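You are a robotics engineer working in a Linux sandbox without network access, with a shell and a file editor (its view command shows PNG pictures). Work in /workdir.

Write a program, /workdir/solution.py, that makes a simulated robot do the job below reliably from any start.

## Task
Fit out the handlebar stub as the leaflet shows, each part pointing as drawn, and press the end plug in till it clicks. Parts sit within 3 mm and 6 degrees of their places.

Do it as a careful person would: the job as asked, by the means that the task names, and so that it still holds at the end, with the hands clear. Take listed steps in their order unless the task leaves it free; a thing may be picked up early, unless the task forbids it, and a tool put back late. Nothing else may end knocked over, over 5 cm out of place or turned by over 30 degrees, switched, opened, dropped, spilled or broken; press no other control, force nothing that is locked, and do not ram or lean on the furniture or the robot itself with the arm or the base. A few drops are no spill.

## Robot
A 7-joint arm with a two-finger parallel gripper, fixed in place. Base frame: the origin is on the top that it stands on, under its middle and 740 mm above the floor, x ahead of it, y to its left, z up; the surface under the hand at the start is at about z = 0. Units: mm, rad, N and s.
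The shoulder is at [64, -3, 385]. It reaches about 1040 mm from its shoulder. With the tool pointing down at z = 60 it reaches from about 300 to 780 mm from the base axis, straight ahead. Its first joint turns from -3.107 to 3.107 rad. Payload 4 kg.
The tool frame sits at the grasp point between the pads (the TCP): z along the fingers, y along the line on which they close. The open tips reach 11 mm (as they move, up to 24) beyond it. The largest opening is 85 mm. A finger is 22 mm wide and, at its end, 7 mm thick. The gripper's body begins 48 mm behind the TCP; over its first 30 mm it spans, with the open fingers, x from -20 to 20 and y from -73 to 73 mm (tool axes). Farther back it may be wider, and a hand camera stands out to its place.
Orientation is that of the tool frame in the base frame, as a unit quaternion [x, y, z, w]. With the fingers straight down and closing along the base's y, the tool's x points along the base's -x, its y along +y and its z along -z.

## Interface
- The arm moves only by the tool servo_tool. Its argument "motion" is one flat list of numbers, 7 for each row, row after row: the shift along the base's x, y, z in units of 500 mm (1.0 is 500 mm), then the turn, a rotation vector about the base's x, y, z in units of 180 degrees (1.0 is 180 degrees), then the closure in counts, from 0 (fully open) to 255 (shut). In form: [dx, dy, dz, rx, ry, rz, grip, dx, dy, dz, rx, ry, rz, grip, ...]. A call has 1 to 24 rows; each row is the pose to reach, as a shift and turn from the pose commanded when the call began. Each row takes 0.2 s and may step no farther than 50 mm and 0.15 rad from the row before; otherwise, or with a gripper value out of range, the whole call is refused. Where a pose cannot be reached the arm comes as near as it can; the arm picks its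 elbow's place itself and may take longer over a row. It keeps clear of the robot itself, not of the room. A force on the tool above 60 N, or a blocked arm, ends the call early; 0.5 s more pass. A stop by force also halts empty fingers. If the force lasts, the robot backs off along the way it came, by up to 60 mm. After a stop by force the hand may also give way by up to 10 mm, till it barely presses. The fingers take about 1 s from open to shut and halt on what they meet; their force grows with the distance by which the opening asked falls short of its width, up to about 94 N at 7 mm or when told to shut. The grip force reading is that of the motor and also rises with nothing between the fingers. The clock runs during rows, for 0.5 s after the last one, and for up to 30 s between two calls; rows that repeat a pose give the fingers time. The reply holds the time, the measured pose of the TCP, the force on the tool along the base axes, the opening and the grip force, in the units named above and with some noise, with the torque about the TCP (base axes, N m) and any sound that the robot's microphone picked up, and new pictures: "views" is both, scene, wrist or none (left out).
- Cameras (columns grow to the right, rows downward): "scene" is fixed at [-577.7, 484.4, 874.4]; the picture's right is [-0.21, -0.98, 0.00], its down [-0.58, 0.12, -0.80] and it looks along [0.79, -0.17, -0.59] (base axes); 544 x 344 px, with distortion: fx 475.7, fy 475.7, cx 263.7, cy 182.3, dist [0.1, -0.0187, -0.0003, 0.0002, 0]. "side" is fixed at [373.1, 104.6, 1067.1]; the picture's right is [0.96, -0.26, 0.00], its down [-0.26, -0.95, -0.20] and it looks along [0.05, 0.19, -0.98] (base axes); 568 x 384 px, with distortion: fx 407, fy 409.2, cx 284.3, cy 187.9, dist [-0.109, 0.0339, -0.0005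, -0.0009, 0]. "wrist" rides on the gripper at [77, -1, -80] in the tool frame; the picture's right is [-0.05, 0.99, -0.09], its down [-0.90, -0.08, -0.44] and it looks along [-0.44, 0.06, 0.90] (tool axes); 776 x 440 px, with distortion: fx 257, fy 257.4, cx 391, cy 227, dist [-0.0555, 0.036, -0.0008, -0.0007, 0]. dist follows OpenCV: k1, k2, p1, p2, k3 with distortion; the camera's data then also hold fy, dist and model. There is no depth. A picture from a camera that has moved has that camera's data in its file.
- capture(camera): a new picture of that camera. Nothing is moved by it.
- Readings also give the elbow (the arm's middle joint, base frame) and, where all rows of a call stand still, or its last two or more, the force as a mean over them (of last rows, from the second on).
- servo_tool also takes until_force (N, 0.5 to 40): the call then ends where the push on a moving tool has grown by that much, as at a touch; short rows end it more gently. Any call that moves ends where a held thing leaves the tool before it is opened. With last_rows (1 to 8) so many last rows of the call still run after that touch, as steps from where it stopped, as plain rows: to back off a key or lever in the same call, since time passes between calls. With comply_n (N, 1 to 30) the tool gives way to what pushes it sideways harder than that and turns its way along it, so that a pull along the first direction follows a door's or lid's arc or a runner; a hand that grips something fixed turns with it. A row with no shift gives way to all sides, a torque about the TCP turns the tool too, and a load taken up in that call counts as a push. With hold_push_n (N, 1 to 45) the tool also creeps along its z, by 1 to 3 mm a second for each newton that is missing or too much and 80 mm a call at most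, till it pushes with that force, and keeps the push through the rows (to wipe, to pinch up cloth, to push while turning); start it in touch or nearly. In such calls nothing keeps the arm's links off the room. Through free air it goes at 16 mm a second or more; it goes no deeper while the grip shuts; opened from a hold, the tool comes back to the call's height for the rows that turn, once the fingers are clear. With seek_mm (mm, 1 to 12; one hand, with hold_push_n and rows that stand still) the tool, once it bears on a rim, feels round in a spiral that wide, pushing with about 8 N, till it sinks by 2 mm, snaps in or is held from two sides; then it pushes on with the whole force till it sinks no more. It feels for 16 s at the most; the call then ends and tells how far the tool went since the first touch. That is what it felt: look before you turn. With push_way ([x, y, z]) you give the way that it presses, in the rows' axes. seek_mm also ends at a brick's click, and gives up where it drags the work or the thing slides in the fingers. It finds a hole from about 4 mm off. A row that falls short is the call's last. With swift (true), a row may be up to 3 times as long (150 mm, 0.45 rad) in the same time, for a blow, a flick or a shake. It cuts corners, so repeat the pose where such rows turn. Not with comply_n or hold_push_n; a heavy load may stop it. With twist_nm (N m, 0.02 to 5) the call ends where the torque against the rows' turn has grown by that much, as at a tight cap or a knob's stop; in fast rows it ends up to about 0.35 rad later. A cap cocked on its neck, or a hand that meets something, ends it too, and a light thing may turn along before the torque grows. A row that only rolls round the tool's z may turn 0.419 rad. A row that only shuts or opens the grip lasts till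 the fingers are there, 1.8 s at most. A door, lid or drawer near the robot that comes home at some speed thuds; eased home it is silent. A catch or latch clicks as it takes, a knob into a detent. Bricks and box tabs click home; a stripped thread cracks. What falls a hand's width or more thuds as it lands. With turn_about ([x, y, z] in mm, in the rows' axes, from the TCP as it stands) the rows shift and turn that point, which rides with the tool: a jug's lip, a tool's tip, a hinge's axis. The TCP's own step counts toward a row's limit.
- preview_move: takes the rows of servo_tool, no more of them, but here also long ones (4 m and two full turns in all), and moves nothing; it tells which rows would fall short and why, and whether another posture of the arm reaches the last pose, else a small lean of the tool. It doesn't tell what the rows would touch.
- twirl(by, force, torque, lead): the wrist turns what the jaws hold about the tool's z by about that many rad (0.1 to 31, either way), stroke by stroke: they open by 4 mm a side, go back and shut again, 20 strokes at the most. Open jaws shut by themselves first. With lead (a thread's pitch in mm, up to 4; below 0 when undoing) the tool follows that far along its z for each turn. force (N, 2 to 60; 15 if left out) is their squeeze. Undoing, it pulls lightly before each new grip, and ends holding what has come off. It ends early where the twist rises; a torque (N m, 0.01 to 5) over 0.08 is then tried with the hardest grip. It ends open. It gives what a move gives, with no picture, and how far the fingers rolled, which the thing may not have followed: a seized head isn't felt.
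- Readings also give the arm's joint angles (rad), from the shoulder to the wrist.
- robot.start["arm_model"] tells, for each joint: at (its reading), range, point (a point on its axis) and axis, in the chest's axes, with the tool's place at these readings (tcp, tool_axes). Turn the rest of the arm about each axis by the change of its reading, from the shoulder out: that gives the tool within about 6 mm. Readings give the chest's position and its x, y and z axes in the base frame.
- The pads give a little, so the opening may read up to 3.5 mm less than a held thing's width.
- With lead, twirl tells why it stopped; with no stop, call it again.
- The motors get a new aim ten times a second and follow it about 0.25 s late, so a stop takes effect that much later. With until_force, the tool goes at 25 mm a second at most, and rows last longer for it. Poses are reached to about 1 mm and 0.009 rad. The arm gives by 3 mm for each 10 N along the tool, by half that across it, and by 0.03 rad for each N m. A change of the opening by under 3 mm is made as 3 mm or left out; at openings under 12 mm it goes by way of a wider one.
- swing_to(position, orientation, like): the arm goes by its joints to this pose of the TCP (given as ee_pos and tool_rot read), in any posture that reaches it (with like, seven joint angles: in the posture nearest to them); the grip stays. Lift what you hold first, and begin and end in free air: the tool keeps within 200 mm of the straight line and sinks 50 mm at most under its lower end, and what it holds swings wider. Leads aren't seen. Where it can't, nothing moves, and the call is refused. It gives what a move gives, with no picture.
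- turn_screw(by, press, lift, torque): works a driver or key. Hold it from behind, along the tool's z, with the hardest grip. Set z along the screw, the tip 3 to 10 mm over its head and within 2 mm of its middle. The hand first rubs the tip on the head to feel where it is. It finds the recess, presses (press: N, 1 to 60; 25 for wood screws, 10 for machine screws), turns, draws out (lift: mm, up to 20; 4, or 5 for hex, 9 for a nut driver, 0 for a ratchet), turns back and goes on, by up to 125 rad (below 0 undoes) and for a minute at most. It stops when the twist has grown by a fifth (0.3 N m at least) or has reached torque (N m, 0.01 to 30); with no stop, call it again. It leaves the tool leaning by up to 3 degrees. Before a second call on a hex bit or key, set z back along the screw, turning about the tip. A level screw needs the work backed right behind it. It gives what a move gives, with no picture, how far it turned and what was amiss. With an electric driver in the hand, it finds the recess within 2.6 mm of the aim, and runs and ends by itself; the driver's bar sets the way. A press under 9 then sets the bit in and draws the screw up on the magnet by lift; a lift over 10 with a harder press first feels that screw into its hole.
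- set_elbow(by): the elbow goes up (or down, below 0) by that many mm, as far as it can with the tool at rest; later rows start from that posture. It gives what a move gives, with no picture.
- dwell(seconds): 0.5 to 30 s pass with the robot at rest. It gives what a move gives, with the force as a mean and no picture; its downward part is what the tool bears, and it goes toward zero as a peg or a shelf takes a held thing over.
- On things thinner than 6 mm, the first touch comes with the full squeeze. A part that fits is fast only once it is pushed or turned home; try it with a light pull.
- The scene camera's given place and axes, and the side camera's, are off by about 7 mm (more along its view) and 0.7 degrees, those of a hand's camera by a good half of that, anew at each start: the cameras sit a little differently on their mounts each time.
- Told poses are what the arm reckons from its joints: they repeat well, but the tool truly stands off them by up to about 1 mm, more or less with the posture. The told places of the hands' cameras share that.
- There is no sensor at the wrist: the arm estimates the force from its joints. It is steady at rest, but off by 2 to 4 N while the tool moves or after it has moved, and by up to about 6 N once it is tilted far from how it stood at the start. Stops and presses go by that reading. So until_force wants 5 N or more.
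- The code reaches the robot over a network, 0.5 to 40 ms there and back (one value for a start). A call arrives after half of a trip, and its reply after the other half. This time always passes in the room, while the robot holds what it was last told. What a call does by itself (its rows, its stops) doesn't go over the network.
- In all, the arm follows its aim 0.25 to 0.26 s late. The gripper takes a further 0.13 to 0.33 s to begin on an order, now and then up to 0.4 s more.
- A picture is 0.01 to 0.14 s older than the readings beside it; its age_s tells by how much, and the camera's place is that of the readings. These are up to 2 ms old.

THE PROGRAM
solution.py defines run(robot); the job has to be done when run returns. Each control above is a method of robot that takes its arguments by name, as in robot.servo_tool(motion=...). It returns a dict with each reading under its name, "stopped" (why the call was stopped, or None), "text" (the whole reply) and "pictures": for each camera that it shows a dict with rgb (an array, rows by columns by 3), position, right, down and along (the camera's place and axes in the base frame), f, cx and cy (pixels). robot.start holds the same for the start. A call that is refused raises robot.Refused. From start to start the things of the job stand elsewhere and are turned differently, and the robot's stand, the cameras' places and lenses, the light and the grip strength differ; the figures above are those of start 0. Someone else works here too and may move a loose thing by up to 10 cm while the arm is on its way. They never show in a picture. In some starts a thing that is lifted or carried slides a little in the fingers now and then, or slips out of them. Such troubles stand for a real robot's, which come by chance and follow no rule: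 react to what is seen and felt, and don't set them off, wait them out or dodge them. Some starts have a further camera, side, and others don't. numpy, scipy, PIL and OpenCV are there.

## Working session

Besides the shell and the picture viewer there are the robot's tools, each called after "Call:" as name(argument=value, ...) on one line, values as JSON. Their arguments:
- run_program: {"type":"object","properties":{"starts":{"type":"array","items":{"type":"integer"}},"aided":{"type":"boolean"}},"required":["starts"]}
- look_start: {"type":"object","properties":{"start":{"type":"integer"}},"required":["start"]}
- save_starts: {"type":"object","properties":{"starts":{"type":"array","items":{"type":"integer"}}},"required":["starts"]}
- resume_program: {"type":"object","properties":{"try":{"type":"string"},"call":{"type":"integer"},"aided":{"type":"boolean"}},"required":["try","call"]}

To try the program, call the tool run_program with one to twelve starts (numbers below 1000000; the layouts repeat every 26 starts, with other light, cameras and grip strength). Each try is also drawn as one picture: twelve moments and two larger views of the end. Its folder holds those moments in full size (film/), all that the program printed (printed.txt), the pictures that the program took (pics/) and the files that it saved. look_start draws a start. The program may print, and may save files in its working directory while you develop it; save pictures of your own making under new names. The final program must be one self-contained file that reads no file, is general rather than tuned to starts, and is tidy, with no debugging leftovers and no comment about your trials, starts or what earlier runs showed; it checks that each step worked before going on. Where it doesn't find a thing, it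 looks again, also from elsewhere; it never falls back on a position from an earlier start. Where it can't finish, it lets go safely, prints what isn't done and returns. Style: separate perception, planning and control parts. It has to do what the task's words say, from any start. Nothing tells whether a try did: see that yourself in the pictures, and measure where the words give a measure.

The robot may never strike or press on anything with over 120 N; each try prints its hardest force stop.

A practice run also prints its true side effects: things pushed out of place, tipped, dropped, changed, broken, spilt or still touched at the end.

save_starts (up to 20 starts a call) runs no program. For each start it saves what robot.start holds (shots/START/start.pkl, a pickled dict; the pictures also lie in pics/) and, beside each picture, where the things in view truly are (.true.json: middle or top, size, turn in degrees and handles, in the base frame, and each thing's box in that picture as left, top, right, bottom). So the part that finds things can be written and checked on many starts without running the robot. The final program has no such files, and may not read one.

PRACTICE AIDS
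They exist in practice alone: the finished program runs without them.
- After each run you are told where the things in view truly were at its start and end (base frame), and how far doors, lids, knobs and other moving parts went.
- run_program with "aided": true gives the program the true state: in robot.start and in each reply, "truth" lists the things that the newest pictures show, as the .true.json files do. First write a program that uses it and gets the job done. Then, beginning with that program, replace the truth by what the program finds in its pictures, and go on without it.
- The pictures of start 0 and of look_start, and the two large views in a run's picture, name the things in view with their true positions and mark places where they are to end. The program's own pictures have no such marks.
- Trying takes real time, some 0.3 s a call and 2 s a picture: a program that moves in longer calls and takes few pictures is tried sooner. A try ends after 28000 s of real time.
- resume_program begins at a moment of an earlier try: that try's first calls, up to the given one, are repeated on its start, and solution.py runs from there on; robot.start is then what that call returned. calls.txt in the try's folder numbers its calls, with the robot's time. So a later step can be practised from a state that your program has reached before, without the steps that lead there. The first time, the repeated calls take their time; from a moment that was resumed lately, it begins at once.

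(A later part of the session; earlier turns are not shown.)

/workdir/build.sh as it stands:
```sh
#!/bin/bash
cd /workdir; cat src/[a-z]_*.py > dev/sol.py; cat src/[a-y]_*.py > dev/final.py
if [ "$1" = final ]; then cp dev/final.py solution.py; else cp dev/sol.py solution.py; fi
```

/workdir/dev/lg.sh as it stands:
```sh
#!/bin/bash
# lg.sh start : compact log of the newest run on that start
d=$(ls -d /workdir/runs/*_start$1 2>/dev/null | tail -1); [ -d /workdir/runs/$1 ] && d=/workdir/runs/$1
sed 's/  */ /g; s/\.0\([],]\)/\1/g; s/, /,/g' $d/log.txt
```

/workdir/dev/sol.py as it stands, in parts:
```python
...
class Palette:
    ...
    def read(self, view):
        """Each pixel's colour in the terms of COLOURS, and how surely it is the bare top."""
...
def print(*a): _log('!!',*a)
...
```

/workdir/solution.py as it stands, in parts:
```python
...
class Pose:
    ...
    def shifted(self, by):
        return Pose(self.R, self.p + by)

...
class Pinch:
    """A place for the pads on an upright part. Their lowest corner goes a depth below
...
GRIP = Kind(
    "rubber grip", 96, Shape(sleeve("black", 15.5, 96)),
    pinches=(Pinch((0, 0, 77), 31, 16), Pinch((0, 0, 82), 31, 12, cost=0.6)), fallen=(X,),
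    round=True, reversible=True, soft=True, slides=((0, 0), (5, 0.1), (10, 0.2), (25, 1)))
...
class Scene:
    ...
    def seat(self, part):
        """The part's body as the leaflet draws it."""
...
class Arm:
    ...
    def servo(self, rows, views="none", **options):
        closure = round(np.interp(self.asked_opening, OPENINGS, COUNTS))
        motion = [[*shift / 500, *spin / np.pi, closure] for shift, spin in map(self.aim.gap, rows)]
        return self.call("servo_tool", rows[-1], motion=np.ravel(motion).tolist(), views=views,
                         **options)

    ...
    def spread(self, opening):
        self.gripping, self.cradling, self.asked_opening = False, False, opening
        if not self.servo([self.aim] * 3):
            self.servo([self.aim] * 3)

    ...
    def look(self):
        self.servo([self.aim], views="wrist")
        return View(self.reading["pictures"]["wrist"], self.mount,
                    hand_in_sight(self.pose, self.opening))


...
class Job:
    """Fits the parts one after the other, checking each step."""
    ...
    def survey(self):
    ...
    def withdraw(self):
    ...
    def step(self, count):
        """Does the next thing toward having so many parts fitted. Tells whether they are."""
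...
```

```bash
cd /workdir && for r in 18 19 10 13; do echo == $r; dev/lg.sh 025_start$r | grep -E "PLAN|follow hand|!!|left the|thud|locate.*grip" | grep -v "follow hand rubber grip d \[-\?0[.0-9]*,-\?0[.0-9]*,-\?0[.0-9]*\] rot" | cut -c1-150; done
```

```text
== 18
 locate rubber grip [341.3,248.6,-12.3] yaw 169.2 up [0,0,1] 0.79 3.4s | err [-0.7,-0.4,-2.6] yaw 0.0 tilt 0/0
PLAN rubber grip stub [((0,0,77),0,0,0) open 48 n2 c0.00 at [342,249,-11] tilt 0] [((0,0,77),0,0,0) open 39 n2 c0.30 at [458,247,66] tilt 0] 1.4s
!! CRADLE 1.1 1.6 0.5
 follow hand rubber grip d [-1.3,0.8,14.8] rot [-0.6,0.2,-0] sup 0.27>0.62 | err [-1.2,-0.4,-0.3] yaw 0.0 tilt 1/0
!! it slid in the fingers
 follow hand rubber grip d [-1.2,0.2,4.6] rot [0.2,0.9,-0] sup 0.47>0.69 | err [-3.2,-0.8,-3.9] yaw 0.0 tilt 1/0
 follow hand rubber grip d [0.4,-0.2,4.8] rot [0.2,0.1,-0] sup 0.45>0.75 | err [-2.5,-0.7,-3.6] yaw 0.0 tilt 0/1
 follow hand rubber grip d [-0.6,0.2,3.8] rot [-0.1,0.2,0] sup 0.50>0.77 | err [-3.5,-1.1,-4.6] yaw 0.0 tilt 0/1
!! it slid in the fingers
 follow hand rubber grip d [0.4,-0.1,5.6] rot [0.1,-0.1,-0] sup 0.48>0.78 | err [-3.1,-0.7,-3.7] yaw 0.0 tilt 0/1
 follow hand rubber grip d [0,0.1,9] rot [-0.4,-6.7,0] sup 0.16>0.56 | err [-1.8,-1,-1.3] yaw 0.0 tilt 7/8
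!! it slid in the fingers
 follow hand rubber grip d [0.9,0.3,-2] rot [-0.8,-1.7,-0.1] sup 0.43>0.75 | err [0.4,-0.5,1.4] yaw 0.0 tilt 9/8
 follow hand rubber grip LOST d [0,0,0] rot [0,0,0] sup 0.15>0.15 | err [-7.2,-1.3,38.8] yaw 0.0 tilt 0/8
!! it isn't in the fingers as it was taken
 locate on stub rubber grip [458.3,247.4,185.1] yaw 3.0 up [-0.14,-0.02,0.99] 0.7s | err [-0.1,-0.5,-0] yaw 0.0 tilt 8/8
PLAN rubber grip stub [((0,0,77),0,0,0) open 39 n2 c0.20 at [458,247,185] tilt 8] [((0,0,77),0,0,0) open 39 n2 c0.30 at [458,247,66] tilt 0] 0.0s
!! THREADED
== 19
 locate rubber grip [593.1,192.3,-8.6] yaw 20.8 up [0,-0,1] 0.76 3.4s | err [0.1,-0.7,-2.3] yaw 0.0 tilt 0/0
PLAN rubber grip stub [((0,0,77),10,0,0) open 51 n2 c0.20 at [592,193,-6] tilt 0] [((0,0,77),10,0,0) open 42 n2 c0.40 at [484,262,83] tilt 0] 4.5s
!! CRADLE 1.1 1.1 1.7
 follow hand rubber grip LOST d [0,0,0] rot [0,0,0] sup 0.07>0.07 | err [-106.8,61.6,253.4] yaw 0.0 tilt 0/0
!! it isn't in the fingers as it was taken
 locate on stub rubber grip None 0.8s 
 locate rubber grip [590.6,199.9,-5.5] yaw 44.0 up [-0,0,1] 0.75 2.3s | err [-0.4,-0.1,0.2] yaw 0.0 tilt 0/0
PLAN rubber grip stub [((0,0,77),10,0,0) open 51 n2 c0.20 at [591,200,-5] tilt 0] [((0,0,77),10,0,0) open 42 n2 c0.40 at [484,262,83] tilt 0] 4.3s
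!! CRADLE 1.5 1.1 1.4
 follow hand rubber grip LOST d [0,0,0] rot [0,0,0] sup 0.07>0.07 | err [-160.8,-17.4,287.2] yaw 0.0 tilt 0/90
!! it isn't in the fingers as it was taken
 locate on stub rubber grip None 0.8s 
 locate rubber grip [593.1,271.5,10.6] yaw -174.1 up [1,0,0.01] 0.78 1.0s | err [-1.7,0.1,0.2] yaw 0.0 tilt 89/90
PLAN rubber grip SHIFT [[3,-0,51] w33 lean 9 open 51 n3 c0.19 at [593,272,11] tilt 89] [[3,-0,51] w33 lean -81 open 51 n2 c0.81 at [364,94,-5] tilt 0]
PLAN rubber grip stub [((0,0,77),10,0,0) open 51 n2 c0.20 at [364,94,-5] tilt 0] [((0,0,77),10,0,0) open 42 n2 c0.40 at [484,262,83] tilt 0] 3.9s
!! CRADLE 0.8 1.1 0.5
 follow hand rubber grip d [1.8,1,14.3] rot [-0.6,0.6,0.1] sup 0.30>0.71 | err [-1.4,0.3,0.3] yaw 0.0 tilt 1/1
!! it slid in the fingers
 follow hand rubber grip d [-0.2,0.2,1.8] rot [-0.1,-0.1,0] sup 0.58>0.76 | err [-1.1,0.1,-0.5] yaw 0.0 tilt 0/1
!! THREADED
 #181 445s swing -> [433.3,179,383] F [-1,-0,-2] w 31.6 0.0 thud 
 locate rubber grip [382.4,187.1,7.6] yaw -56.8 up [1,-0,0.08] 0.63 2.0s | err [-1.7,1.8,-10.4] yaw 0.0 tilt 85/76
PLAN rubber grip SHIFT [[4,-0,53] w33 lean 20 open 51 n2 c0.68 at [382,187,8] tilt 85] [[4,-0,53] w33 lean -65 open 51 n2 c0.10 at [658,22,-5] tilt 0]
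!! things aren't where they were
 locate rubber grip [383.4,184.8,6.3] yaw -56.1 up [0.99,-0,0.11] 0.65 1.4s | err [-1,-0.9,-10.3] yaw 0.0 tilt 84/76
PLAN rubber grip SHIFT [[4,-0,53] w33 lean 20 open 51 n2 c0.69 at [383,185,6] tilt 84] [[4,-0,53] w33 lean -64 open 51 n2 c0.10 at [658,22,-5] tilt 0]
!! things aren't where they were
PLAN rubber grip SHIFT [[3,-0,52] w33 lean 15 open 51 n2 c0.63 at [386,180,6] tilt 81] [[3,-0,52] w33 lean -66 open 51 n2 c0.10 at [658,22,-5] tilt 0]
!! things aren't where they were
PLAN rubber grip SHIFT [[3,-0,52] w33 lean -15 open 51 n2 c0.63 at [384,185,9] tilt 77] [[3,-0,52] w33 lean 62 open 51 n2 c0.00 at [574,-20,-5] tilt 0
 #270 698s swing -> [536.4,3.3,401.1] F [-0,-1,-2] w 24.4 0.0 thud,thud the held thing left the tool; the commanded pose is now the measured one 
!! it slipped out of the fingers
 #271 700s servo 3r [0,0,0] -> [536.3,2.4,400.4] F [-1,-0,-2] w 84.8 0.1 thud,thud,thud,thud 
 locate rubber grip None None 9.6s 
 locate rubber grip None None 6.4s 
PLAN lock ring stub [((0,0,5),45,0,0) open 52 n2 c1.37 at [554,349,-6] tilt 0] [((0,0,5),45,0,0) open 43 n2 c0.20 at [484,262,62] tilt 0] 10.4s
 follow hand lock ring d [0,0,0] rot [-0,-0,0] sup 0.56>0.57 | err [0.2,0.7,0.4] yaw 0.0 tilt 0/0
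 follow hand lock ring d [-0,-0,-0] rot [-0,0,0] sup 0.58>0.58 | err [-0.2,-0.1,-0.4] yaw 0.0 tilt 0/0
 follow hand lock ring d [-0,-0,-0] rot [-0,-0,0] sup 0.54>0.54 | err [-0.2,-0.1,-0.1] yaw 0.0 tilt 0/0
!! THREADED
 locate rubber grip None None 11.1s 
PLAN lock ring stub [((0,0,5),45,0,0) open 52 n2 c1.36 at [553,349,-5] tilt 0] [((0,0,5),45,0,0) open 43 n2 c0.20 at [484,262,62] tilt 0] 10.1s
 follow hand lock ring d [-0,0,-0] rot [0,-0,-0] sup 0.55>0.55 | err [-0,-0.7,-0.5] yaw 0.0 tilt 0/0
 follow hand lock ring d [-0,-0,-0] rot [0,-0,-0] sup 0.54>0.54 | err [-0.2,-0,-0.2] yaw 0.0 tilt 0/0
 follow hand lock ring d [-0.1,-0,-0.1] rot [0,0,-0] sup 0.55>0.56 | err [-0.3,-0.3,-0.2] yaw 0.0 tilt 0/0
!! THREADED
 locate rubber grip None None 11.9s 
PLAN lock ring stub [((0,0,5),45,0,0) open 52 n2 c1.36 at [552,349,-5] tilt 0] [((0,0,5),45,0,0) open 43 n2 c0.20 at [484,262,62] tilt 0] 11.2s
 follow hand lock ring d [0.1,-0,0.1] rot [-0,-0,0] sup 0.54>0.56 | err [0.8,-0.9,0.3] yaw 0.0 tilt 0/1
 follow hand lock ring d [0.1,-0,0.1] rot [0,0,-0] sup 0.53>0.54 | err [0.1,-1.4,0.5] yaw 0.0 tilt 0/1
 follow hand lock ring d [0.1,-0,0.1] rot [-0,-0,0] sup 0.54>0.54 | err [-0.1,-1.2,0.3] yaw 0.0 tilt 0/1
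!! THREADED
 #425 1122s swing -> [543.4,348.9,307.8] F [2,1,0] w 26.8 0.2 thud the held thing left the tool; the commanded pose is now the measured one 
!! it slipped out of the fingers
 locate rubber grip None None 9.4s 
 locate rubber grip None None 9.6s 
PLAN bell stub [((0,0,6),45,105,0) open 50 n2 c0.90 at [673,316,-5] tilt 0] [((0,0,6),45,105,0) open 41 n2 c0.20 at [484,262,50] tilt 0] 2.3s
 follow hand bell d [-0,-0,-0] rot [0,-0,0] sup 0.66>0.66 | err [0.4,0.5,-0.6] yaw 0.5 tilt 0/0
 follow hand bell d [-0.1,0,-0.1] rot [-0,-0,-0] sup 0.59>0.62 | err [0.3,-0.2,-0.5] yaw -0.0 tilt 0/0
 follow hand bell d [-0,-0,-0] rot [0,-0,0] sup 0.65>0.65 | err [0.2,0.4,-0.6] yaw -0.0 tilt 0/0
!! THREADED
 locate rubber grip None None 10.4s 
PLAN bell stub [((0,0,6),45,105,0) open 50 n2 c0.90 at [672,316,-5] tilt 0] [((0,0,6),45,105,0) open 41 n2 c0.20 at [484,262,50] tilt 0] 2.1s
 follow hand bell d [-0,-0.1,0] rot [0,-0,0] sup 0.63>0.64 | err [0.5,0.2,-0.1] yaw -0.4 tilt 0/0
 follow hand bell d [-0.1,-0,-0.1] rot [0,-0,0] sup 0.62>0.63 | err [0.6,-0,-0.8] yaw -0.3 tilt 0/0
 follow hand bell d [-0,0,-0] rot [0,-0,-0] sup 0.64>0.64 | err [1,-0.1,-0.6] yaw -0.3 tilt 0/0
!! THREADED
 locate rubber grip None None 9.1s 
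PLAN bell stub [((0,0,6),45,105,0) open 50 n2 c0.90 at [671,316,-5] tilt 0] [((0,0,6),45,105,0) open 41 n2 c0.20 at [484,262,50] tilt 0] 2.1s
 follow hand bell d [-0.1,0,-0.1] rot [-0,-0,-0] sup 0.61>0.64 | err [0.1,-0.2,-0.7] yaw -0.2 tilt 0/0
 follow hand bell d [-0,0,-0] rot [-0,-0,-0] sup 0.62>0.62 | err [0.4,0.1,-0.6] yaw -0.2 tilt 0/0
 follow hand bell d [0,-0,0] rot [0,-0,0] sup 0.62>0.63 | err [0.1,0.1,-0.7] yaw -0.2 tilt 0/0
!! THREADED
 locate rubber grip None None 10.1s 
PLAN bell stub [((0,0,6),45,105,0) open 50 n2 c0.90 at [670,317,-5] tilt 0] [((0,0,6),45,105,0) open 41 n2 c0.20 at [484,262,50] tilt 0] 2.2s
 follow hand bell d [0,0,0] rot [-0,-0,0] sup 0.66>0.66 | err [0.7,-0.1,-0.1] yaw 0.7 tilt 0/0
 follow hand bell d [-0,0,0] rot [-0,-0,-0] sup 0.64>0.64 | err [0.9,0.4,-0.7] yaw 0.8 tilt 0/0
 follow hand bell d [-0.1,-0,-0] rot [0,-0,0] sup 0.65>0.65 | err [0.9,0.4,0] yaw 0.8 tilt 0/0
!! THREADED
== 10
 locate rubber grip [317.8,258.8,-7.4] yaw -43.1 up [-0,0,1] 0.77 2.5s | err [-0.2,-0.2,-3.1] yaw 0.0 tilt 0/0
PLAN rubber grip stub [((0,0,77),0,0,0) open 49 n2 c0.00 at [318,259,-5] tilt 0] [((0,0,77),0,0,0) open 40 n2 c0.40 at [404,303,79] tilt 0] 2.4s
!! CRADLE 1.1 1.6 1.3
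 follow hand rubber grip d [-0.4,-0.1,7] rot [-0.2,0.9,-0] sup 0.43>0.72 | err [-2,0.5,-1.7] yaw 0.0 tilt 1/0
!! it slid in the fingers
 follow hand rubber grip d [0,-0.4,4.7] rot [0,0.1,-0] sup 0.46>0.72 | err [-2.1,0.6,-2.5] yaw 0.0 tilt 0/1
 follow hand rubber grip d [0.5,0.3,1.5] rot [-0,-0.1,0] sup 0.49>0.76 | err [-0.9,0.5,-1.5] yaw 0.0 tilt 0/1
!! THREADED
 locate rubber grip [318.4,258.9,-5.4] yaw 165.6 up [-0,-0,1] 0.78 1.0s | err [0.4,0.9,-1.3] yaw 0.0 tilt 0/0
PLAN rubber grip stub [((0,0,77),0,0,0) open 49 n2 c0.00 at [318,259,-5] tilt 0] [((0,0,77),0,0,0) open 40 n2 c0.40 at [404,303,79] tilt 0] 2.1s
!! CRADLE 1.5 1.6 1.8
 follow hand rubber grip d [-0.8,0.1,-2.1] rot [-0.3,0.1,0] sup 0.44>0.71 | err [-0.5,0.4,-0.7] yaw 0.0 tilt 0/1
!! THREADED
 locate rubber grip [317.5,259.4,-5.4] yaw -164.8 up [0,-0,1] 0.79 0.7s | err [0.5,0.4,-1.3] yaw 0.0 tilt 0/0
PLAN rubber grip stub [((0,0,77),0,0,0) open 49 n2 c0.00 at [317,259,-5] tilt 0] [((0,0,77),0,0,0) open 40 n2 c0.40 at [404,303,79] tilt 0] 2.2s
!! CRADLE 0.8 0.6 0.1
 follow hand rubber grip LOST d [0,0,0] rot [0,0,0] sup 0.09>0.09 | err [87.1,43,240.9] yaw 0.0 tilt 0/0
!! it isn't in the fingers as it was taken
 locate on stub rubber grip None 0.7s 
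 locate rubber grip [316.9,259.9,-5.4] yaw -91.5 up [-0,-0,1] 0.77 1.6s | err [-0.1,-0.1,-1.3] yaw 0.0 tilt 0/0
PLAN rubber grip stub [((0,0,77),0,0,0) open 49 n2 c0.00 at [317,260,-5] tilt 0] [((0,0,77),0,0,0) open 40 n2 c0.40 at [404,303,79] tilt 0] 2.1s
 #188 443s servo 3r [0,0,0] -> [317.2,260.4,79.1] F [-1,-1,1] w 30.0 1.1 stopped in row 3: the held thing left the tool; the commanded pose is now the
!! CRADLE 1.9 1.6 1.6
 follow hand rubber grip d [-1.5,-0,-4.4] rot [-0.3,1.3,0] sup 0.26>0.66 | err [-3.6,0.7,-3.6] yaw 0.0 tilt 1/1
!! THREADED
 locate rubber grip [315.9,260,-5.4] yaw 164.4 up [-0,-0,1] 0.77 0.8s | err [-0.1,0,-1.3] yaw 0.0 tilt 0/0
PLAN rubber grip stub [((0,0,77),0,0,0) open 49 n2 c0.00 at [316,260,-5] tilt 0] [((0,0,77),0,0,0) open 40 n2 c0.40 at [404,303,79] tilt 0] 2.3s
!! CRADLE 2.4 2.6 1.3
 follow hand rubber grip d [0.8,-0.1,14.4] rot [0.1,-0.9,0] sup 0.37>0.54 | err [1.6,0.3,6.4] yaw 0.0 tilt 1/0
!! it slid in the fingers
 follow hand rubber grip d [-1.6,-0.4,9] rot [0.2,1.1,0] sup 0.43>0.77 | err [-0.8,0.2,-0.7] yaw 0.0 tilt 0/0
 follow hand rubber grip d [0.2,-0,7.1] rot [-0.2,0.3,0] sup 0.46>0.77 | err [-0.3,0.6,-0.7] yaw 0.0 tilt 0/0
!! it slid in the fingers
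 #252 592s servo 3r [-0.2,-0.1,35] -> [404.6,302.4,380] F [1,1,-2] w 28.5 0.0 thud 
 follow hand rubber grip LOST d [0,0,0] rot [0,0,0] sup 0.03>0.03 | err [-131.1,112.8,273.8] yaw 0.0 tilt 0/90
!! it isn't in the fingers as it was taken
 locate on stub rubber grip None 0.9s 
 locate rubber grip [550,236.3,10.7] yaw -109.2 up [1,-0,-0.01] 0.87 1.3s | err [0.5,0.5,-0.6] yaw 0.0 tilt 90/90
PLAN rubber grip SHIFT [[4,0,50] w31 lean 21 open 49 n2 c0.28 at [550,236,11] tilt 90] [[4,0,50] w31 lean -70 open 49 n2 c0.78 at [554,123,-5] tilt 0]
 follow hand rubber grip d [0.2,-0.4,3.1] rot [-0,-0.5,-0.1] sup 0.29>0.79 | err [0,0,-1.1] yaw 0.0 tilt 0/0
PLAN rubber grip stub [((0,0,77),0,0,0) open 49 n2 c0.00 at [554,123,-5] tilt 0] [((0,0,77),0,0,0) open 40 n2 c0.40 at [404,303,79] tilt 0] 2.2s
!! CRADLE 0.4 0.6 0.1
 follow hand rubber grip LOST d [0,0,0] rot [0,0,0] sup 0.09>0.09 | err [-149.9,179.4,240.2] yaw 0.0 tilt 0/0
!! it isn't in the fingers as it was taken
 locate on stub rubber grip None 0.9s 
 locate rubber grip [554.8,123.6,-5.4] yaw 0.5 up [0,-0,1] 0.84 2.2s | err [0.8,0.6,-1.3] yaw 0.0 tilt 0/0
PLAN rubber grip stub [((0,0,77),0,0,0) open 49 n2 c0.00 at [555,124,-5] tilt 0] [((0,0,77),0,0,0) open 40 n2 c0.40 at [404,303,79] tilt 0] 2.3s
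!! Traceback (most recent call last):
== 13
 locate rubber grip [30.3,463.9,-6.8] yaw -145.6 up [0,-0,1] 0.81 2.3s | err [-1.7,-1.1,-3.3] yaw 0.0 tilt 0/0
PLAN rubber grip stub [((0,0,77),15,0,0) open 49 n2 c0.30 at [31,464,-4] tilt 0] [((0,0,77),15,0,0) open 40 n2 c0.30 at [201,558,75] tilt 0] 3.7s
!! CRADLE 1.1 1.3 1.9
 follow hand rubber grip d [-1.5,0.3,-3.9] rot [-0.1,-0.8,0] sup 0.36>0.72 | err [-0,-0.3,-0.3] yaw 0.0 tilt 1/1
!! THREADED
 #49 113s servo 6r [0.4,-0.1,78] -> [200.4,559.7,310.6] F [1,-0,2] w 29.7 2.0 stopped in row 3: the held thing left the tool; the commanded pose is no
!! it seems to have left the fingers
 follow hand rubber grip d [1.5,0.3,6.5] rot [-0.2,1.4,0] sup 0.37>0.67 | err [0.6,-1.9,-1.3] yaw 0.0 tilt 2/0
!! it slid in the fingers
PLAN rubber grip stub [((0,0,77),0,0,0) open 49 n2 c0.00 at [435,462,-4] tilt 0] [((0,0,77),0,0,0) open 40 n2 c0.40 at [201,558,80] tilt 0] 2.4s
!! CRADLE 1.5 1.3 2.6
 follow hand rubber grip d [-1.5,0.6,-1.2] rot [-0.1,1,0] sup 0.42>0.73 | err [-1.8,-2.2,-2.5] yaw 0.0 tilt 1/0
!! THREADED
 #84 189s servo 6r [0.3,0.2,78] -> [202.2,558.8,310.7] F [1,0,3] w 29.7 2.0 stopped in row 4: the held thing left the tool; the commanded pose is now 
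!! it seems to have left the fingers
 #88 199s swing -> [435.7,463.5,354.4] F [0,-0,2] w 25.1 0.0 thud the held thing left the tool; the commanded pose is now the measured one 
!! it slipped out of the fingers
 #89 201s servo 3r [0,0,0] -> [434.9,463.6,354.6] F [1,-1,1] w 85.1 0.0 thud,thud,thud 
 locate rubber grip None None 8.0s 
 locate rubber grip None None 8.4s 
PLAN lock ring stub [((0,0,5),45,0,0) open 50 n2 c0.90 at [469,638,-4] tilt 0] [((0,0,5),45,0,0) open 41 n2 c0.20 at [201,558,60] tilt 0] 7.7s
 follow hand lock ring d [-0.1,0,-0.1] rot [-0,0,0] sup 0.59>0.62 | err [0,-0.4,-0.2] yaw 0.0 tilt 0/0
 follow hand lock ring d [-0,0,-0] rot [0,0,-0] sup 0.62>0.62 | err [0.4,0.1,0] yaw 0.0 tilt 0/0
 follow hand lock ring d [0,0,0] rot [0,-0,-0] sup 0.63>0.63 | err [-0.2,-0,-0.2] yaw 0.0 tilt 0/0
!! THREADED
 locate rubber grip None None 9.6s 
PLAN lock ring stub [((0,0,5),45,0,0) open 50 n2 c0.90 at [295,631,-4] tilt 0] [((0,0,5),45,0,0) open 41 n2 c0.20 at [201,558,60] tilt 0] 8.2s
 follow hand lock ring d [-0.1,-0,-0.1] rot [-0,0,0] sup 0.59>0.61 | err [-0,-0.2,0.4] yaw 0.0 tilt 0/0
 follow hand lock ring d [0,0,0] rot [-0,-0,0] sup 0.61>0.61 | err [-0.3,0.1,0.3] yaw 0.0 tilt 0/0
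 follow hand lock ring d [-0,-0,-0] rot [0,0,-0] sup 0.60>0.60 | err [-0.1,-0.3,-0.2] yaw 0.0 tilt 0/0
!! THREADED
 locate rubber grip None None 11.1s 
PLAN lock ring stub [((0,0,5),45,0,0) open 50 n2 c0.90 at [296,630,-4] tilt 0] [((0,0,5),45,0,0) open 41 n2 c0.20 at [201,558,60] tilt 0] 9.3s
 follow hand lock ring d [-0,0,-0] rot [-0,-0,0] sup 0.64>0.64 | err [-0.5,0.4,0.3] yaw 0.0 tilt 0/0
 follow hand lock ring d [-0,0,-0] rot [-0,0,0] sup 0.59>0.60 | err [-0.8,0.8,0.1] yaw 0.0 tilt 0/0
 follow hand lock ring d [0,0,0] rot [0,-0,-0] sup 0.58>0.58 | err [-0.6,1.3,0.3] yaw 0.0 tilt 0/0
!! THREADED
 locate rubber grip None None 10.5s 
PLAN lock ring stub [((0,0,5),45,0,0) open 50 n2 c0.90 at [296,630,-4] tilt 0] [((0,0,5),45,0,0) open 41 n2 c0.20 at [201,558,60] tilt 0] 8.4s
 #277 705s servo 20r [-0.2,0.1,276.7] -> [302.1,624,299.8] F [1,1,-1] w 24.8 0.2 thud stopped in row 20: the held thing left the tool; the commanded p
!! it slipped out of the fingers
 locate rubber grip None None 8.4s 
 locate rubber grip None None 9.9s 
PLAN bell DRAG [((0,0,6),30,75,0) open 48 n3 c0.60 at [400,757,-4] tilt 0] [((0,0,6),30,75,0) open 48 n2 c0.91 at [327,756,-4] tilt 0] 5.9s
 locate rubber grip None None 10.3s 
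PLAN bell stub [((0,0,6),45,105,0) open 48 n2 c0.90 at [326,756,-4] tilt 0] [((0,0,6),45,105,0) open 39 n2 c0.50 at [201,558,48] tilt 0] 2.0s
 follow hand bell d [-1.9,0.1,2.2] rot [-0.3,2.2,-0.2] sup 0.49>0.70 | err [3,-2.3,-0.1] yaw 0.9 tilt 2/4
!! it slid in the fingers
 follow hand bell d [-0.1,0,-0.1] rot [-0,0,-0] sup 0.68>0.69 | err [3.7,-2.4,-0.1] yaw 0.9 tilt 0/2
 follow hand bell d [-0,-0,-0] rot [0,0,0] sup 0.66>0.67 | err [4.1,-2.3,-0.1] yaw 0.8 tilt 0/2
 follow hand bell d [0,0,0] rot [0,0,0] sup 0.49>0.49 | err [3.8,-2.1,0.6] yaw 1.0 tilt 1/2
!! THREADED
 locate rubber grip None None 10.4s 
PLAN bell stub [((0,0,6),45,105,0) open 48 n2 c0.90 at [325,756,-4] tilt 0] [((0,0,6),45,105,0) open 39 n2 c0.50 at [201,558,48] tilt 0] 2.1s
 follow hand bell d [-0.1,-0.1,-0.1] rot [0,-0,0] sup 0.69>0.70 | err [0.4,-0.5,0.2] yaw -0.4 tilt 0/0
 follow hand bell d [-0.1,-0,-0] rot [0,-0,0] sup 0.67>0.68 | err [0.6,-0.6,-0.2] yaw -0.4 tilt 0/0
 follow hand bell d [0,0,-0] rot [-0,-0,-0] sup 0.71>0.72 | err [0.3,-1.3,-0.4] yaw -0.4 tilt 0/0
!! THREADED
 locate rubber grip None None 9.1s 
PLAN bell stub [((0,0,6),45,105,0) open 48 n2 c0.90 at [327,757,-4] tilt 0] [((0,0,6),45,105,0) open 39 n2 c0.50 at [201,558,48] tilt 0] 2.1s
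 follow hand bell d [-1.9,0,2.2] rot [-0.2,2.8,-0] sup 0.45>0.72 | err [3.8,-1.8,-0.6] yaw 0.9 tilt 3/5
!! it slid in the fingers
 follow hand bell d [-0.1,-0,-0.1] rot [0,0,0] sup 0.70>0.72 | err [3.4,-2.3,-0.3] yaw 0.8 tilt 0/2
 follow hand bell d [-0.1,0,-0.1] rot [-0,0,-0] sup 0.67>0.68 | err [3.7,-2.2,-0.4] yaw 0.8 tilt 0/2
 follow hand bell d [0,0,0] rot [0,0,0] sup 0.51>0.51 | err [4,-2.2,0.5] yaw 1.1 tilt 0/2
!! THREADED
 locate rubber grip None None 10.2s 
PLAN bell stub [((0,0,6),45,105,0) open 48 n2 c0.90 at [328,755,-4] tilt 0] [((0,0,6),45,105,0) open 39 n2 c0.50 at [201,558,48] tilt 0] 2.1s
 follow hand bell d [0.1,-0,0.1] rot [0,0,0] sup 0.68>0.70 | err [0.8,-0.3,0.5] yaw -0.2 tilt 0/0
 follow hand bell d [-0,0,-0] rot [0,0,0] sup 0.68>0.68 | err [-0,-0.4,0.5] yaw -0.2 tilt 0/0
 follow hand bell d [0,-0,0] rot [0,0,0] sup 0.70>0.70 | err [0.5,0,0] yaw -0.2 tilt 0/0
!! THREADED
```

```bash
cd /workdir && for r in 023_start20 023_start21 021_start12 020_start8 023_start19; do echo == $r; dev/lg.sh $r | awk '/^PLAN/{on=($0 ~ /rubber grip/)} on' | grep -A5 " rim " | head -7 | cut -c1-150; done
```

```text
== 023_start20
 rim 289.2 end [487.9,-99.2,159.7]
 #224 555s servo 16r [0,0,-12] 9 -> [487.8,-99.5,281] F [-1,0,0] w 29.6 21.8 
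 #225 556s servo 1r [0,0,0] -> [487.7,-99.4,281.3] F [-1,-0,1] w 29.6 22.0 PIC 
 follow hand rubber grip d [-0.6,-0,-0.9] rot [-0,0.7,-0] sup 0.48>0.70 | err [-0.6,0.8,-2] yaw 0.0 tilt 1/1
 #226 562s servo 24r [0,0,-95.5] 12 -> [487.6,-99.6,185.2] F [0,-0,-1] w 29.6 22.1 
 #227 564s servo 6r [0,0,-23.9] 12 -> [488,-99.6,161.7] F [0,0,-1] w 29.6 21.4 
== 023_start21
 rim 315.9 end [400.3,534.2,174.4]
 #267 701s servo 16r [0,0,-12] 9 -> [399.9,534,307.3] F [-1,0,1] w 32.5 29.6 
 #268 701s servo 1r [0,0,0] -> [399.9,534.2,307.7] F [-1,0,0] w 32.5 30.1 PIC 
 follow hand rubber grip d [-1,0.3,-1.3] rot [-0.1,0.3,0.1] sup 0.48>0.69 | err [0.5,-0.8,-1.3] yaw 0.0 tilt 0/0
 #269 707s servo 24r [0,0,-93.3] 12 -> [400.1,534,214.2] F [-0,0,1] w 32.5 30.1 
 #270 710s servo 10r [0,0,-38.9] 12 -> [400.4,534.3,175.4] F [-2,-1,1] w 32.5 29.7 
== 021_start12
 rim 320.1 end [402.6,501.1,178.1]
 #518 1301s servo 16r [0,0,-12] 9 -> [402.5,500.8,316.2] F [0,-2,6] w 30.0 6.9 
 #519 1303s servo 7r [0.1,0.3,-4.1] 9 -> [401.3,502.3,315.6] F [-1,-2,11] w 30.0 7.4 
 #520 1304s servo 1r [0,0,0] -> [401.3,502.3,315.6] F [-1,-2,10] w 30.0 6.7 PIC 
 follow hand rubber grip d [-0.1,-0.1,-0] rot [0.1,-0,-0] sup 0.59>0.60 | err [4,-4.8,-4.5] yaw 0.0 tilt 0/3
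 #521 1307s servo 24r [0,0,-95] 12 -> [401.6,502.5,284.4] F [1,1,-2] w 32.5 24.3 touch 
== 020_start8
== 023_start19
 rim 311.0 end [487.8,262.2,171.5]
 #310 753s servo 16r [0,0,-12] 9 -> [487.8,262,303.2] F [0,1,2] w 27.6 2.3 
 #311 754s servo 1r [0,0,0] -> [487.8,262,303.1] F [0,1,1] w 27.6 1.9 PIC 
 follow hand rubber grip d [-2.4,-0.1,-6.8] rot [0,2.2,-0] sup 0.32>0.72 | err [-3.4,-0.5,-1.5] yaw 0.0 tilt 2/0
!! Step 5,rubber grip: it didn't go onto the tube.
 #312 756s servo 6r [0,-0.2,78] -> [487.9,262.2,380.8] F [0,0,-1] w 27.6 2.2 
--
```

```bash
cd /workdir && cat > dev/t32.py <<'E'
import glob,re,os,sys
for d in sorted(sum([glob.glob('runs/'+a+'*') for a in sys.argv[1:]],[])):
    if not os.path.exists(d+'/log.txt'): continue
    L=open(d+'/log.txt').read().split('\n'); sc=[re.search(r'\] (\d\.\d+) top',l) for l in L if l.startswith('scene')]
    if not sc or not sc[0]: continue
    s=float(sc[0][1]); on=False; out=[]; w=''
    for l in L:
        if l.startswith('PLAN'):
            on='rubber grip' in l; cur=[l.split()[3]]
            if on: out.append(cur)
        elif on:
            m=re.search(r' w (\S+) (\S+)',l)
            if m: w=f"{31*s-float(m[1]):.1f}/{float(m[2]):.1f}"
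            m=re.search(r'follow hand rubber grip (LOST)? d \[(\S+), (\S+), (\S+)\]',l)
            if m: cur.append((w+':' if w not in ''.join(cur[-3:]) else '')+(m[1] or f"{float(m[4]):.0f}"))
            if 'thud' in l: cur.append('thud')
            if 'THREADED' in l: cur.append('OK')
    if out: print(d[5:],s,'\n    '+'\n    '.join(' '.join(c[:14]) for c in out[:7] if len(c)>1))
E
python dev/t32.py 020 023_start18 023_start19 024
```

```text
020_start10 1.001 
    stub thud
020_start8 1.019 
    
020_start9 0.913 
    
023_start18 0.965 
    stub 7.1/1.5:-0 7.1/2.1:0 -7 7.1/1.8:-0 7.1/2.6:-0 -7 7.1/1.3:-0 7.1/2.4:-0 7.1/2.1:-6 7.1/2.3:-0 6.8/1.7:-0 7.1/2.8:-7
    SHIFT 7.9/2.7:1
    stub 7.5/2.1:-0 7.5/2.2:-0 -8 7.9/1.9:0 7.9/2.0:-0 7.5/2.7:-6 7.5/2.1:0 7.5/2.6:-0 -6
    SHIFT 7.9/2.5:2
    stub 7.5/2.6:-0 7.5/2.3:-0 7.5/2.1:-6 7.5/1.8:-0 0 7.5/2.3:-7 -0 7.5/2.1:0 7.5/2.8:-6 7.5/2.7:0 7.5/1.8:0 7.5/2.6:-7
    stub thud thud
    SHIFT 7.5/2.4:0 thud
023_start19 1.056 
    stub 5.1/2.2:-0 5.1/2.1:-0 5.1/1.9:-7 5.1/2.3:-0 0 5.1/2.4:-8 -0 5.1/2.1:-0 4.8/2.2:-8
    stub 4.8/1.8:5 5.1/2.5:1 5.1/2.0:-8 4.8/2.4:0 5.1/2.9:5 5.1/2.4:-7 5.1/2.8:0 4.8/2.7:0 5.1/2.5:-7 5.1/2.1:0 0 5.1/2.3:-8
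    stub 5.1/1.7:2 5.1/2.3:0 5.1/2.4:-8 5.1/2.2:0 5.1/2.5:0 5.1/1.8:-8 5.1/2.0:0 5.1/2.6:-0 5.1/2.5:-8
    stub 5.1/2.2:1 -0 5.1/2.6:-6 5.1/2.7:0 5.1/2.0:0 5.1/2.3:-7 5.1/2.2:-0 0 5.1/1.3:-8
    stub 5.1/2.4:0 5.1/2.3:0 5.1/2.6:-7 5.1/1.7:0 5.1/2.1:0 -7 5.1/2.4:0 0 -7
    stub 5.1/2.2:2 5.1/2.3:0 5.1/2.5:-7 5.1/2.0:-0 5.1/2.1:-0 5.1/2.2:-7 -0 5.1/1.8:-0 4.8/3.0:-9
024_start10 0.999 
    stub 4.5/3.2:-0 4.5/3.0:0 5.0/2.9:-7 thud thud 1.0/0.1:LOST
    SHIFT 4.5/2.1:0
    stub 4.5/2.0:-0 4.5/2.3:-0 4.2/2.4:-6 1.0/1.4:-0
024_start18 0.966 
    stub 7.1/2.3:2 7.1/2.2:-0 7.1/2.7:-2 7.1/2.1:LOST
    SHIFT 7.9/1.9:0
    stub 7.9/2.1:-0 7.9/2.6:-0 7.5/2.3:-6 1.0/2.1:-1
024_start19 1.057 
    stub 5.2/2.3:-0 5.2/1.7:0 5.2/1.9:-6 thud thud 1.2/0.2:LOST
    SHIFT 4.9/1.6:2
    stub 3.9/1.8:13 4.5/2.9:6 3.9/3.3:3 4.5/1.9:2 3.9/1.4:0 4.5/1.6:-8 thud thud 1.2/0.0:LOST
    SHIFT 5.2/2.0:2
    stub 4.9/3.5:10 5.2/1.6:3 4.9/3.0:2 5.2/1.0:-8 thud thud 1.2/0.0:LOST
024_start9 0.913 
    stub 4.2/2.9:-0 -0 4.6/2.4:-8 1.1/2.8:LOST 0.7/24.1:LOST
    stub 4.6/3.3:3 4.6/2.6:-0 4.6/2.9:-8 -0.6/6.4:-2 -0.6/27.7:-0 -0.6/27.9:-0 -0.6/28.1:-0
```

```bash
cd /workdir && cat > dev/x_grip3.py <<'E'

object.__setattr__(GRIP,'pinches',(Pinch((0,0,55),31,22),))
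object.__setattr__(GRIP,'slides',((60,0),))
LEANS=[0]
def _only(self):
    self.survey(); sc=self.scene; arm=self.arm
    for p in sc.parts[:4]: sc.stack.append(p); p.body=sc.seat(p)
    def cradle(w): arm.spread(w-5); arm.cradling=False; print('CRADLE',round(w-self.arm.opening,1),self.arm.reading['grip_force'])
    arm.cradle=cradle
    def thread(rim):
        while arm.height>rim-40 and arm.load<35:
            arm.servo([arm.aim.shifted(-1.5*Z)]*2)
        arm.look()
    self.thread_on=thread
    self.stack_checked=True
    try: self.step(5)
    except Setback as e: print(e)
    self.withdraw()
Job.run=_only
E
./build.sh; cat dev/x_grip3.py >> solution.py; python -c "import solution"
```

```text
(no output)
```

Call:
run_program(starts=[18,19,10], aided=true)

```text
start 18: the program ran to its end; ended at 44 s after 26 calls; force stops 0; side effects: none; picture: runs/026_start18/film.png
truly, at the start (base frame, mm): gear shifter middle [429.0, 142.0, -3.0], turned 25.0 degrees; brake lever middle [662.0, 149.0, 42.0], turned 164.0 degrees; brass bell middle [537.0, 269.0, 10.0], turned 21.0 degrees; lock ring middle [704.0, 386.0, -4.0], turned 11.0 degrees; rubber grip middle [342.0, 249.0, 37.0], turned 107.0 degrees; lock ring middle [338.0, 328.0, -4.0], turned -78.0 degrees; blue bar end middle [800.0, 218.0, 2.0], turned -53.0 degrees; end plug middle [296.0, 67.0, 2.0], turned 56.0 degrees; brass thumb nut middle [169.0, 229.0, 103.0], turned 2.0 degrees; clamping flange middle [169.0, 229.0, 89.0], turned 2.0 degrees; felt wheel middle [169.0, 229.0, 76.0], turned 2.0 degrees
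truly, at the end (base frame, mm): gear shifter middle [429.0, 142.0, -3.0], turned 25.0 degrees; brake lever middle [662.0, 149.0, 42.0], turned 164.0 degrees; brass bell middle [537.0, 269.0, 10.0], turned 21.0 degrees; lock ring middle [704.0, 386.0, -4.0], turned 11.0 degrees; rubber grip middle [342.0, 249.0, 37.0], turned 107.0 degrees; lock ring middle [338.0, 328.0, -4.0], turned -78.0 degrees; blue bar end middle [800.0, 218.0, 2.0], turned -53.0 degrees; end plug middle [296.0, 67.0, 2.0], turned 56.0 degrees; brass thumb nut middle [169.0, 229.0, 103.0], turned 2.0 degrees; clamping flange middle [169.0, 229.0, 89.0], turned 2.0 degrees; felt wheel middle [169.0, 229.0, 76.0], turned 2.0 degrees; worn wheel middle [169.0, 229.0, 57.0], turned 2.0 degrees; arbor shaft middle [169.0, 229.0, 54.0], turned 2.0 degrees

start 19: the program ran to its end; ended at 43 s after 26 calls; force stops 0; side effects: none; picture: runs/026_start19/film.png
truly, at the start (base frame, mm): gear shifter middle [438.0, 400.0, 2.0], turned 114.0 degrees; brake lever middle [481.0, 175.0, 50.0], turned 28.0 degrees; brass bell middle [684.0, 324.0, 16.0], turned 137.0 degrees; lock ring middle [555.0, 349.0, 0.0], turned 23.0 degrees; rubber grip middle [593.0, 193.0, 45.0], turned 165.0 degrees; lock ring middle [521.0, 108.0, 0.0], turned -130.0 degrees; blue bar end middle [327.0, 268.0, 7.0], turned -134.0 degrees; end plug middle [660.0, 201.0, 7.0], turned -128.0 degrees; brass thumb nut middle [196.0, 236.0, 106.0], turned 3.0 degrees; clamping flange middle [196.0, 236.0, 93.0], turned 3.0 degrees; felt wheel middle [196.0, 236.0, 79.0], turned 3.0 degrees; worn wheel middle [196.0, 236.0, 61.0], turned 3.0 degrees; handlebar leaflet middle [564.0, 570.0, 121.0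], turned 2.0 degrees; arbor shaft middle [196.0, 236.0, 58.0], turned 3.0 degrees
truly, at the end (base frame, mm): gear shifter middle [438.0, 400.0, 2.0], turned 114.0 degrees; brake lever middle [481.0, 175.0, 50.0], turned 28.0 degrees; brass bell middle [684.0, 324.0, 16.0], turned 137.0 degrees; lock ring middle [555.0, 349.0, 0.0], turned 23.0 degrees; rubber grip middle [593.0, 193.0, 45.0], turned 165.0 degrees; lock ring middle [521.0, 108.0, 0.0], turned -130.0 degrees; blue bar end middle [327.0, 268.0, 7.0], turned -134.0 degrees; end plug middle [660.0, 201.0, 7.0], turned -128.0 degrees; brass thumb nut middle [196.0, 236.0, 106.0], turned 3.0 degrees; clamping flange middle [196.0, 236.0, 93.0], turned 3.0 degrees; felt wheel middle [196.0, 236.0, 79.0], turned 3.0 degrees; worn wheel middle [196.0, 236.0, 61.0], turned 3.0 degrees; arbor shaft middle [196.0, 236.0, 58.0], turned 3.0 degrees

start 10: the program ran to its end; ended at 47 s after 27 calls; force stops 0; side effects: none; picture: runs/026_start10/film.png
truly, at the start (base frame, mm): gear shifter middle [393.0, 158.0, 3.0], turned 2.0 degrees; brake lever middle [206.0, 405.0, 48.0], turned 97.0 degrees; brass bell middle [670.0, 459.0, 15.0], turned -60.0 degrees; lock ring middle [376.0, 457.0, 1.0], turned -9.0 degrees; rubber grip middle [318.0, 259.0, 44.0], turned -92.0 degrees; lock ring middle [491.0, 414.0, 1.0], turned -39.0 degrees; blue bar end middle [704.0, 301.0, 7.0], turned -62.0 degrees; end plug middle [331.0, 184.0, 7.0], turned 73.0 degrees
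truly, at the end (base frame, mm): gear shifter middle [393.0, 158.0, 3.0], turned 2.0 degrees; brake lever middle [206.0, 405.0, 48.0], turned 97.0 degrees; brass bell middle [670.0, 459.0, 15.0], turned -60.0 degrees; lock ring middle [376.0, 457.0, 1.0], turned -9.0 degrees; rubber grip middle [318.0, 259.0, 44.0], turned -92.0 degrees; lock ring middle [491.0, 414.0, 1.0], turned -39.0 degrees; blue bar end middle [704.0, 301.0, 7.0], turned -62.0 degrees; end plug middle [331.0, 184.0, 7.0], turned 73.0 degrees; brass thumb nut middle [116.0, 271.0, 101.0], turned 4.0 degrees; clamping flange middle [116.0, 271.0, 89.0], turned 4.0 degrees; felt wheel middle [116.0, 271.0, 76.0], turned 4.0 degrees; worn wheel middle [116.0, 271.0, 59.0], turned 4.0 degrees; arbor shaft middle [116.0, 271.0, 56.0], turned 4.0 degrees
```

```bash
cd /workdir && for r in 18 19 10; do echo == $r; dev/lg.sh 026_start$r | awk '/CRADLE/{on=1} on' | sed 's/servo .r \[[^]]*\] -> \[[^,]*,[^,]*,/z /; s/^ #[0-9]* [0-9]*s//' | cut -c1-110 | head -42 | paste -sd'|' ; done
```

```text
== 18

== 19

== 10
```

```bash
cd /workdir && dev/lg.sh 026_start18 | tail -4 | cut -c1-150; sed -i "/'pinches'/d; s/rim-40/rim-62/; s/-1.5\*Z/-2*Z/" dev/x_grip3.py; ./build.sh; cat dev/x_grip3.py >> solution.py; python -c "import solution"
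```

```text
PLAN NONE 0.0s
 forget rubber grip
!! the hand has no way to it
MB 484 cpu 44
```

Call:
run_program(starts=[18,10], aided=true)

```text
start 18: the program ran to its end; ended at 107 s after 43 calls; force stops 0; side effects: stub grip is still touched; picture: runs/027_start18/film.png
truly, at the start (base frame, mm): gear shifter middle [429.0, 142.0, -3.0], turned 25.0 degrees; brake lever middle [662.0, 149.0, 42.0], turned 164.0 degrees; brass bell middle [537.0, 269.0, 10.0], turned 21.0 degrees; lock ring middle [704.0, 386.0, -4.0], turned 11.0 degrees; rubber grip middle [342.0, 249.0, 37.0], turned 107.0 degrees; lock ring middle [338.0, 328.0, -4.0], turned -78.0 degrees; blue bar end middle [800.0, 218.0, 2.0], turned -53.0 degrees; end plug middle [296.0, 67.0, 2.0], turned 56.0 degrees; brass thumb nut middle [169.0, 229.0, 103.0], turned 2.0 degrees; clamping flange middle [169.0, 229.0, 89.0], turned 2.0 degrees; felt wheel middle [169.0, 229.0, 76.0], turned 2.0 degrees
truly, at the end (base frame, mm): gear shifter middle [429.0, 142.0, -3.0], turned 25.0 degrees; brake lever middle [662.0, 149.0, 42.0], turned 164.0 degrees; brass bell middle [537.0, 269.0, 10.0], turned 21.0 degrees; lock ring middle [704.0, 386.0, -4.0], turned 11.0 degrees; rubber grip middle [458.0, 247.0, 285.0], turned 167.0 degrees; lock ring middle [338.0, 328.0, -4.0], turned -78.0 degrees; blue bar end middle [800.0, 218.0, 2.0], turned -53.0 degrees; end plug middle [296.0, 67.0, 2.0], turned 56.0 degrees; brass thumb nut middle [169.0, 229.0, 103.0], turned 2.0 degrees; clamping flange middle [169.0, 229.0, 89.0], turned 2.0 degrees; felt wheel middle [169.0, 229.0, 76.0], turned 2.0 degrees; worn wheel middle [169.0, 229.0, 57.0], turned 2.0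 degrees; handlebar leaflet middle [612.0, 550.0, 115.0], turned 7.0 degrees

start 10: the program ran to its end; ended at 175 s after 116 calls; force stops 0; side effects: none; picture: runs/027_start10/film.png
truly, at the start (base frame, mm): gear shifter middle [393.0, 158.0, 3.0], turned 2.0 degrees; brake lever middle [206.0, 405.0, 48.0], turned 97.0 degrees; brass bell middle [670.0, 459.0, 15.0], turned -60.0 degrees; lock ring middle [376.0, 457.0, 1.0], turned -9.0 degrees; rubber grip middle [318.0, 259.0, 44.0], turned -92.0 degrees; lock ring middle [491.0, 414.0, 1.0], turned -39.0 degrees; blue bar end middle [704.0, 301.0, 7.0], turned -62.0 degrees; end plug middle [331.0, 184.0, 7.0], turned 73.0 degrees
truly, at the end (base frame, mm): gear shifter middle [393.0, 158.0, 3.0], turned 2.0 degrees; brake lever middle [206.0, 405.0, 48.0], turned 97.0 degrees; brass bell middle [670.0, 459.0, 15.0], turned -60.0 degrees; lock ring middle [371.0, 472.0, 1.0], turned -10.0 degrees; rubber grip middle [380.0, 452.0, 20.0], turned 12.0 degrees; lock ring middle [491.0, 414.0, 1.0], turned -39.0 degrees; blue bar end middle [704.0, 301.0, 7.0], turned -62.0 degrees; end plug middle [331.0, 184.0, 7.0], turned 73.0 degrees; handlebar leaflet middle [496.0, 610.0, 127.0], turned 3.0 degrees; brass thumb nut middle [116.0, 271.0, 101.0], turned 4.0 degrees; clamping flange middle [116.0, 271.0, 89.0], turned 4.0 degrees; felt wheel middle [116.0, 271.0, 76.0], turned 4.0 degrees; worn wheel middle [116.0, 271.0, 59.0], turned 4.0 degrees; arbor shaft middle [116.0, 271.0, 56.0], turned 4.0 degrees
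```

```bash
cd /workdir && for r in 18 10; do echo == $r; dev/lg.sh 027_start$r | awk '/CRADLE/{on=1} on' | sed 's/servo .r \[[^]]*\] -> \[[^,]*,[^,]*,/z /; s/^ #[0-9]* [0-9]*s//' | cut -c1-110 | head -56 | paste -sd'|' ; done
```

```text
== 18
!! CRADLE 4.7 1.2| servo 19r [0.1,0.2,269.3] -> [341.5,249.5,341.6] F [-0,-1,-1] w 25.6 1.6 | swing -> [399.6,253.3,341.2] F [-2,-0,-0] w 25.6 2.6 | swing -> [458.2,247.6,341] F [-2,-1,1] w 25.6 2.1 | z 305.1] F [-1,0,1] w 25.6 2.2 | z 305.6] F [-1,0,1] w 25.6 2.3 PIC | follow hand rubber grip d [-0.5,-0.1,16.7] rot [0.1,0.3,-0] sup 0.36>0.68 | err [-0.8,-0.3,-0] yaw 0.0 tilt 0| tube [-0.13,0.13,0.01]|!! it slid in the fingers| z 341.2] F [-1,0,-1] w 25.6 2.3 |MB 485 cpu 44
== 10
!! CRADLE 4.5 2.8| servo 19r [0,0,275.8] -> [318.2,259.1,355.5] F [2,-2,-1] w 26.5 3.3 | swing -> [403.8,302.6,355] F [-0,-1,0] w 26.5 2.4 | z 319.8] F [-1,-1,-0] w 26.5 3.0 | z 320.4] F [-1,-2,-0] w 26.5 2.7 PIC | follow hand rubber grip d [-0,-0,0] rot [0,-0,0] sup 0.66>0.66 | err [-1,0.7,-0.4] yaw 0.0 tilt 0/0| tube [-0.1,-0.09,0]| z 290.9] F [0,-2,-1] w 26.5 2.6 | z 291.3] F [1,-2,-1] w 26.5 2.5 PIC | follow hand rubber grip d [0,-0.1,0.1] rot [0,-0,0] sup 0.67>0.69 | err [-0.2,-0.1,-0.5] yaw 0.0 tilt 0/0| tube [0,0,-0]| z 289.8] F [0,-2,-1] w 26.5 3.3 | rim 286.0 end [403.7,302.5,213.8]| z 288] F [1,-2,-1] w 26.5 2.3 | z 286.3] F [0,-2,-1] w 26.5 2.6 | z 283.9] F [0,-2,-1] w 26.5 4.7 | z 281.9] F [0,-2,-0] w 26.5 4.4 | z 280] F [0,-2,0] w 26.5 5.0 | z 278.4] F [0,-1,-1] w 26.5 3.3 | z 276.4] F [-0,-2,1] w 26.0 3.0 | z 274.2] F [-0,-1,-0] w 26.5 3.5 | z 271.7] F [0,-1,0] w 26.5 4.5 | z 269.8] F [-0,-2,1] w 26.5 4.5 | z 268.1] F [-0,-1,1] w 26.5 4.7 | z 266.3] F [-0,-1,1] w 26.5 3.9 | z 264.3] F [-0,-1,2] w 26.5 2.7 | z 263.1] F [-0,-1,3] w 26.0 2.3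 stopped in row 2: the held thing left the tool; the commanded pose is now the| z 262.9] F [-0,-1,4] w 26.0 2.1 | z 260.8] F [-1,-1,6] w 26.5 4.8 | z 260.5] F [0,-1,6] w 26.0 1.4 | z 259] F [1,-0,4] w 26.0 2.2 | z 256.5] F [1,-1,3] w 26.5 3.4 | z 255.9] F [2,-1,5] w 26.5 5.0 | z 256.1] F [1,-1,17] w 26.0 3.2 | z 254] F [0,-1,23] w 26.0 2.5 | z 252] F [0,-0,8] w 26.5 3.3 | z 248.4] F [-0,-1,11] w 27.2 7.5 | z 249.5] F [-1,-2,16] w 28.5 11.6 | z 249.6] F [-2,-1,20] w 28.0 9.5 | z 249.6] F [-2,-2,24] w 28.0 8.6 | z 249.4] F [-2,-2,28] w 27.5 8.6 | z 249.3] F [-2,-2,29] w 28.8 12.4 | z 246] F [1,-1,6] w 28.5 9.8 stopped in row 2: the held thing left the tool; the commanded pose is now the me| z 247.2] F [0,-2,15] w 28.5 12.1 | z 248] F [1,-1,9] w 28.5 10.7 stopped in row 2: the held thing left the tool; the commanded pose is now the m| z 249.5] F [0,-3,13] w 26.5 4.0 | z 248.7] F [2,-1,5] w 27.2 6.3 stopped in row 2: the held thing left the tool; the commanded pose is now the | z 249.9] F [1,-2,11] w 27.2 5.6 | z 249.2] F [1,-0,13] w 27.2 6.0 | z 249.4] F [0,-1,18] w 27.2 6.3 | z 249.1] F [0,-1,20] w 27.5 9.1 | z 244.4] F [2,-0,20] w 27.2 6.5 | z 241.9] F [2,2,8] w 27.2 6.0 | z 247.1] F [0,-1,11] w 27.5 9.2 stopped in row 2: the held thing left the tool; the commanded pose is now the| z 249.3] F [-1,-1,2] w 26.5 3.4 stopped in row 2: the held thing left the tool; the commanded pose is now the| z 249.9] F [-1,-0,0] w 26.5 4.3 stopped in row 2: the held thing left the tool; the commanded pose is now the
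```

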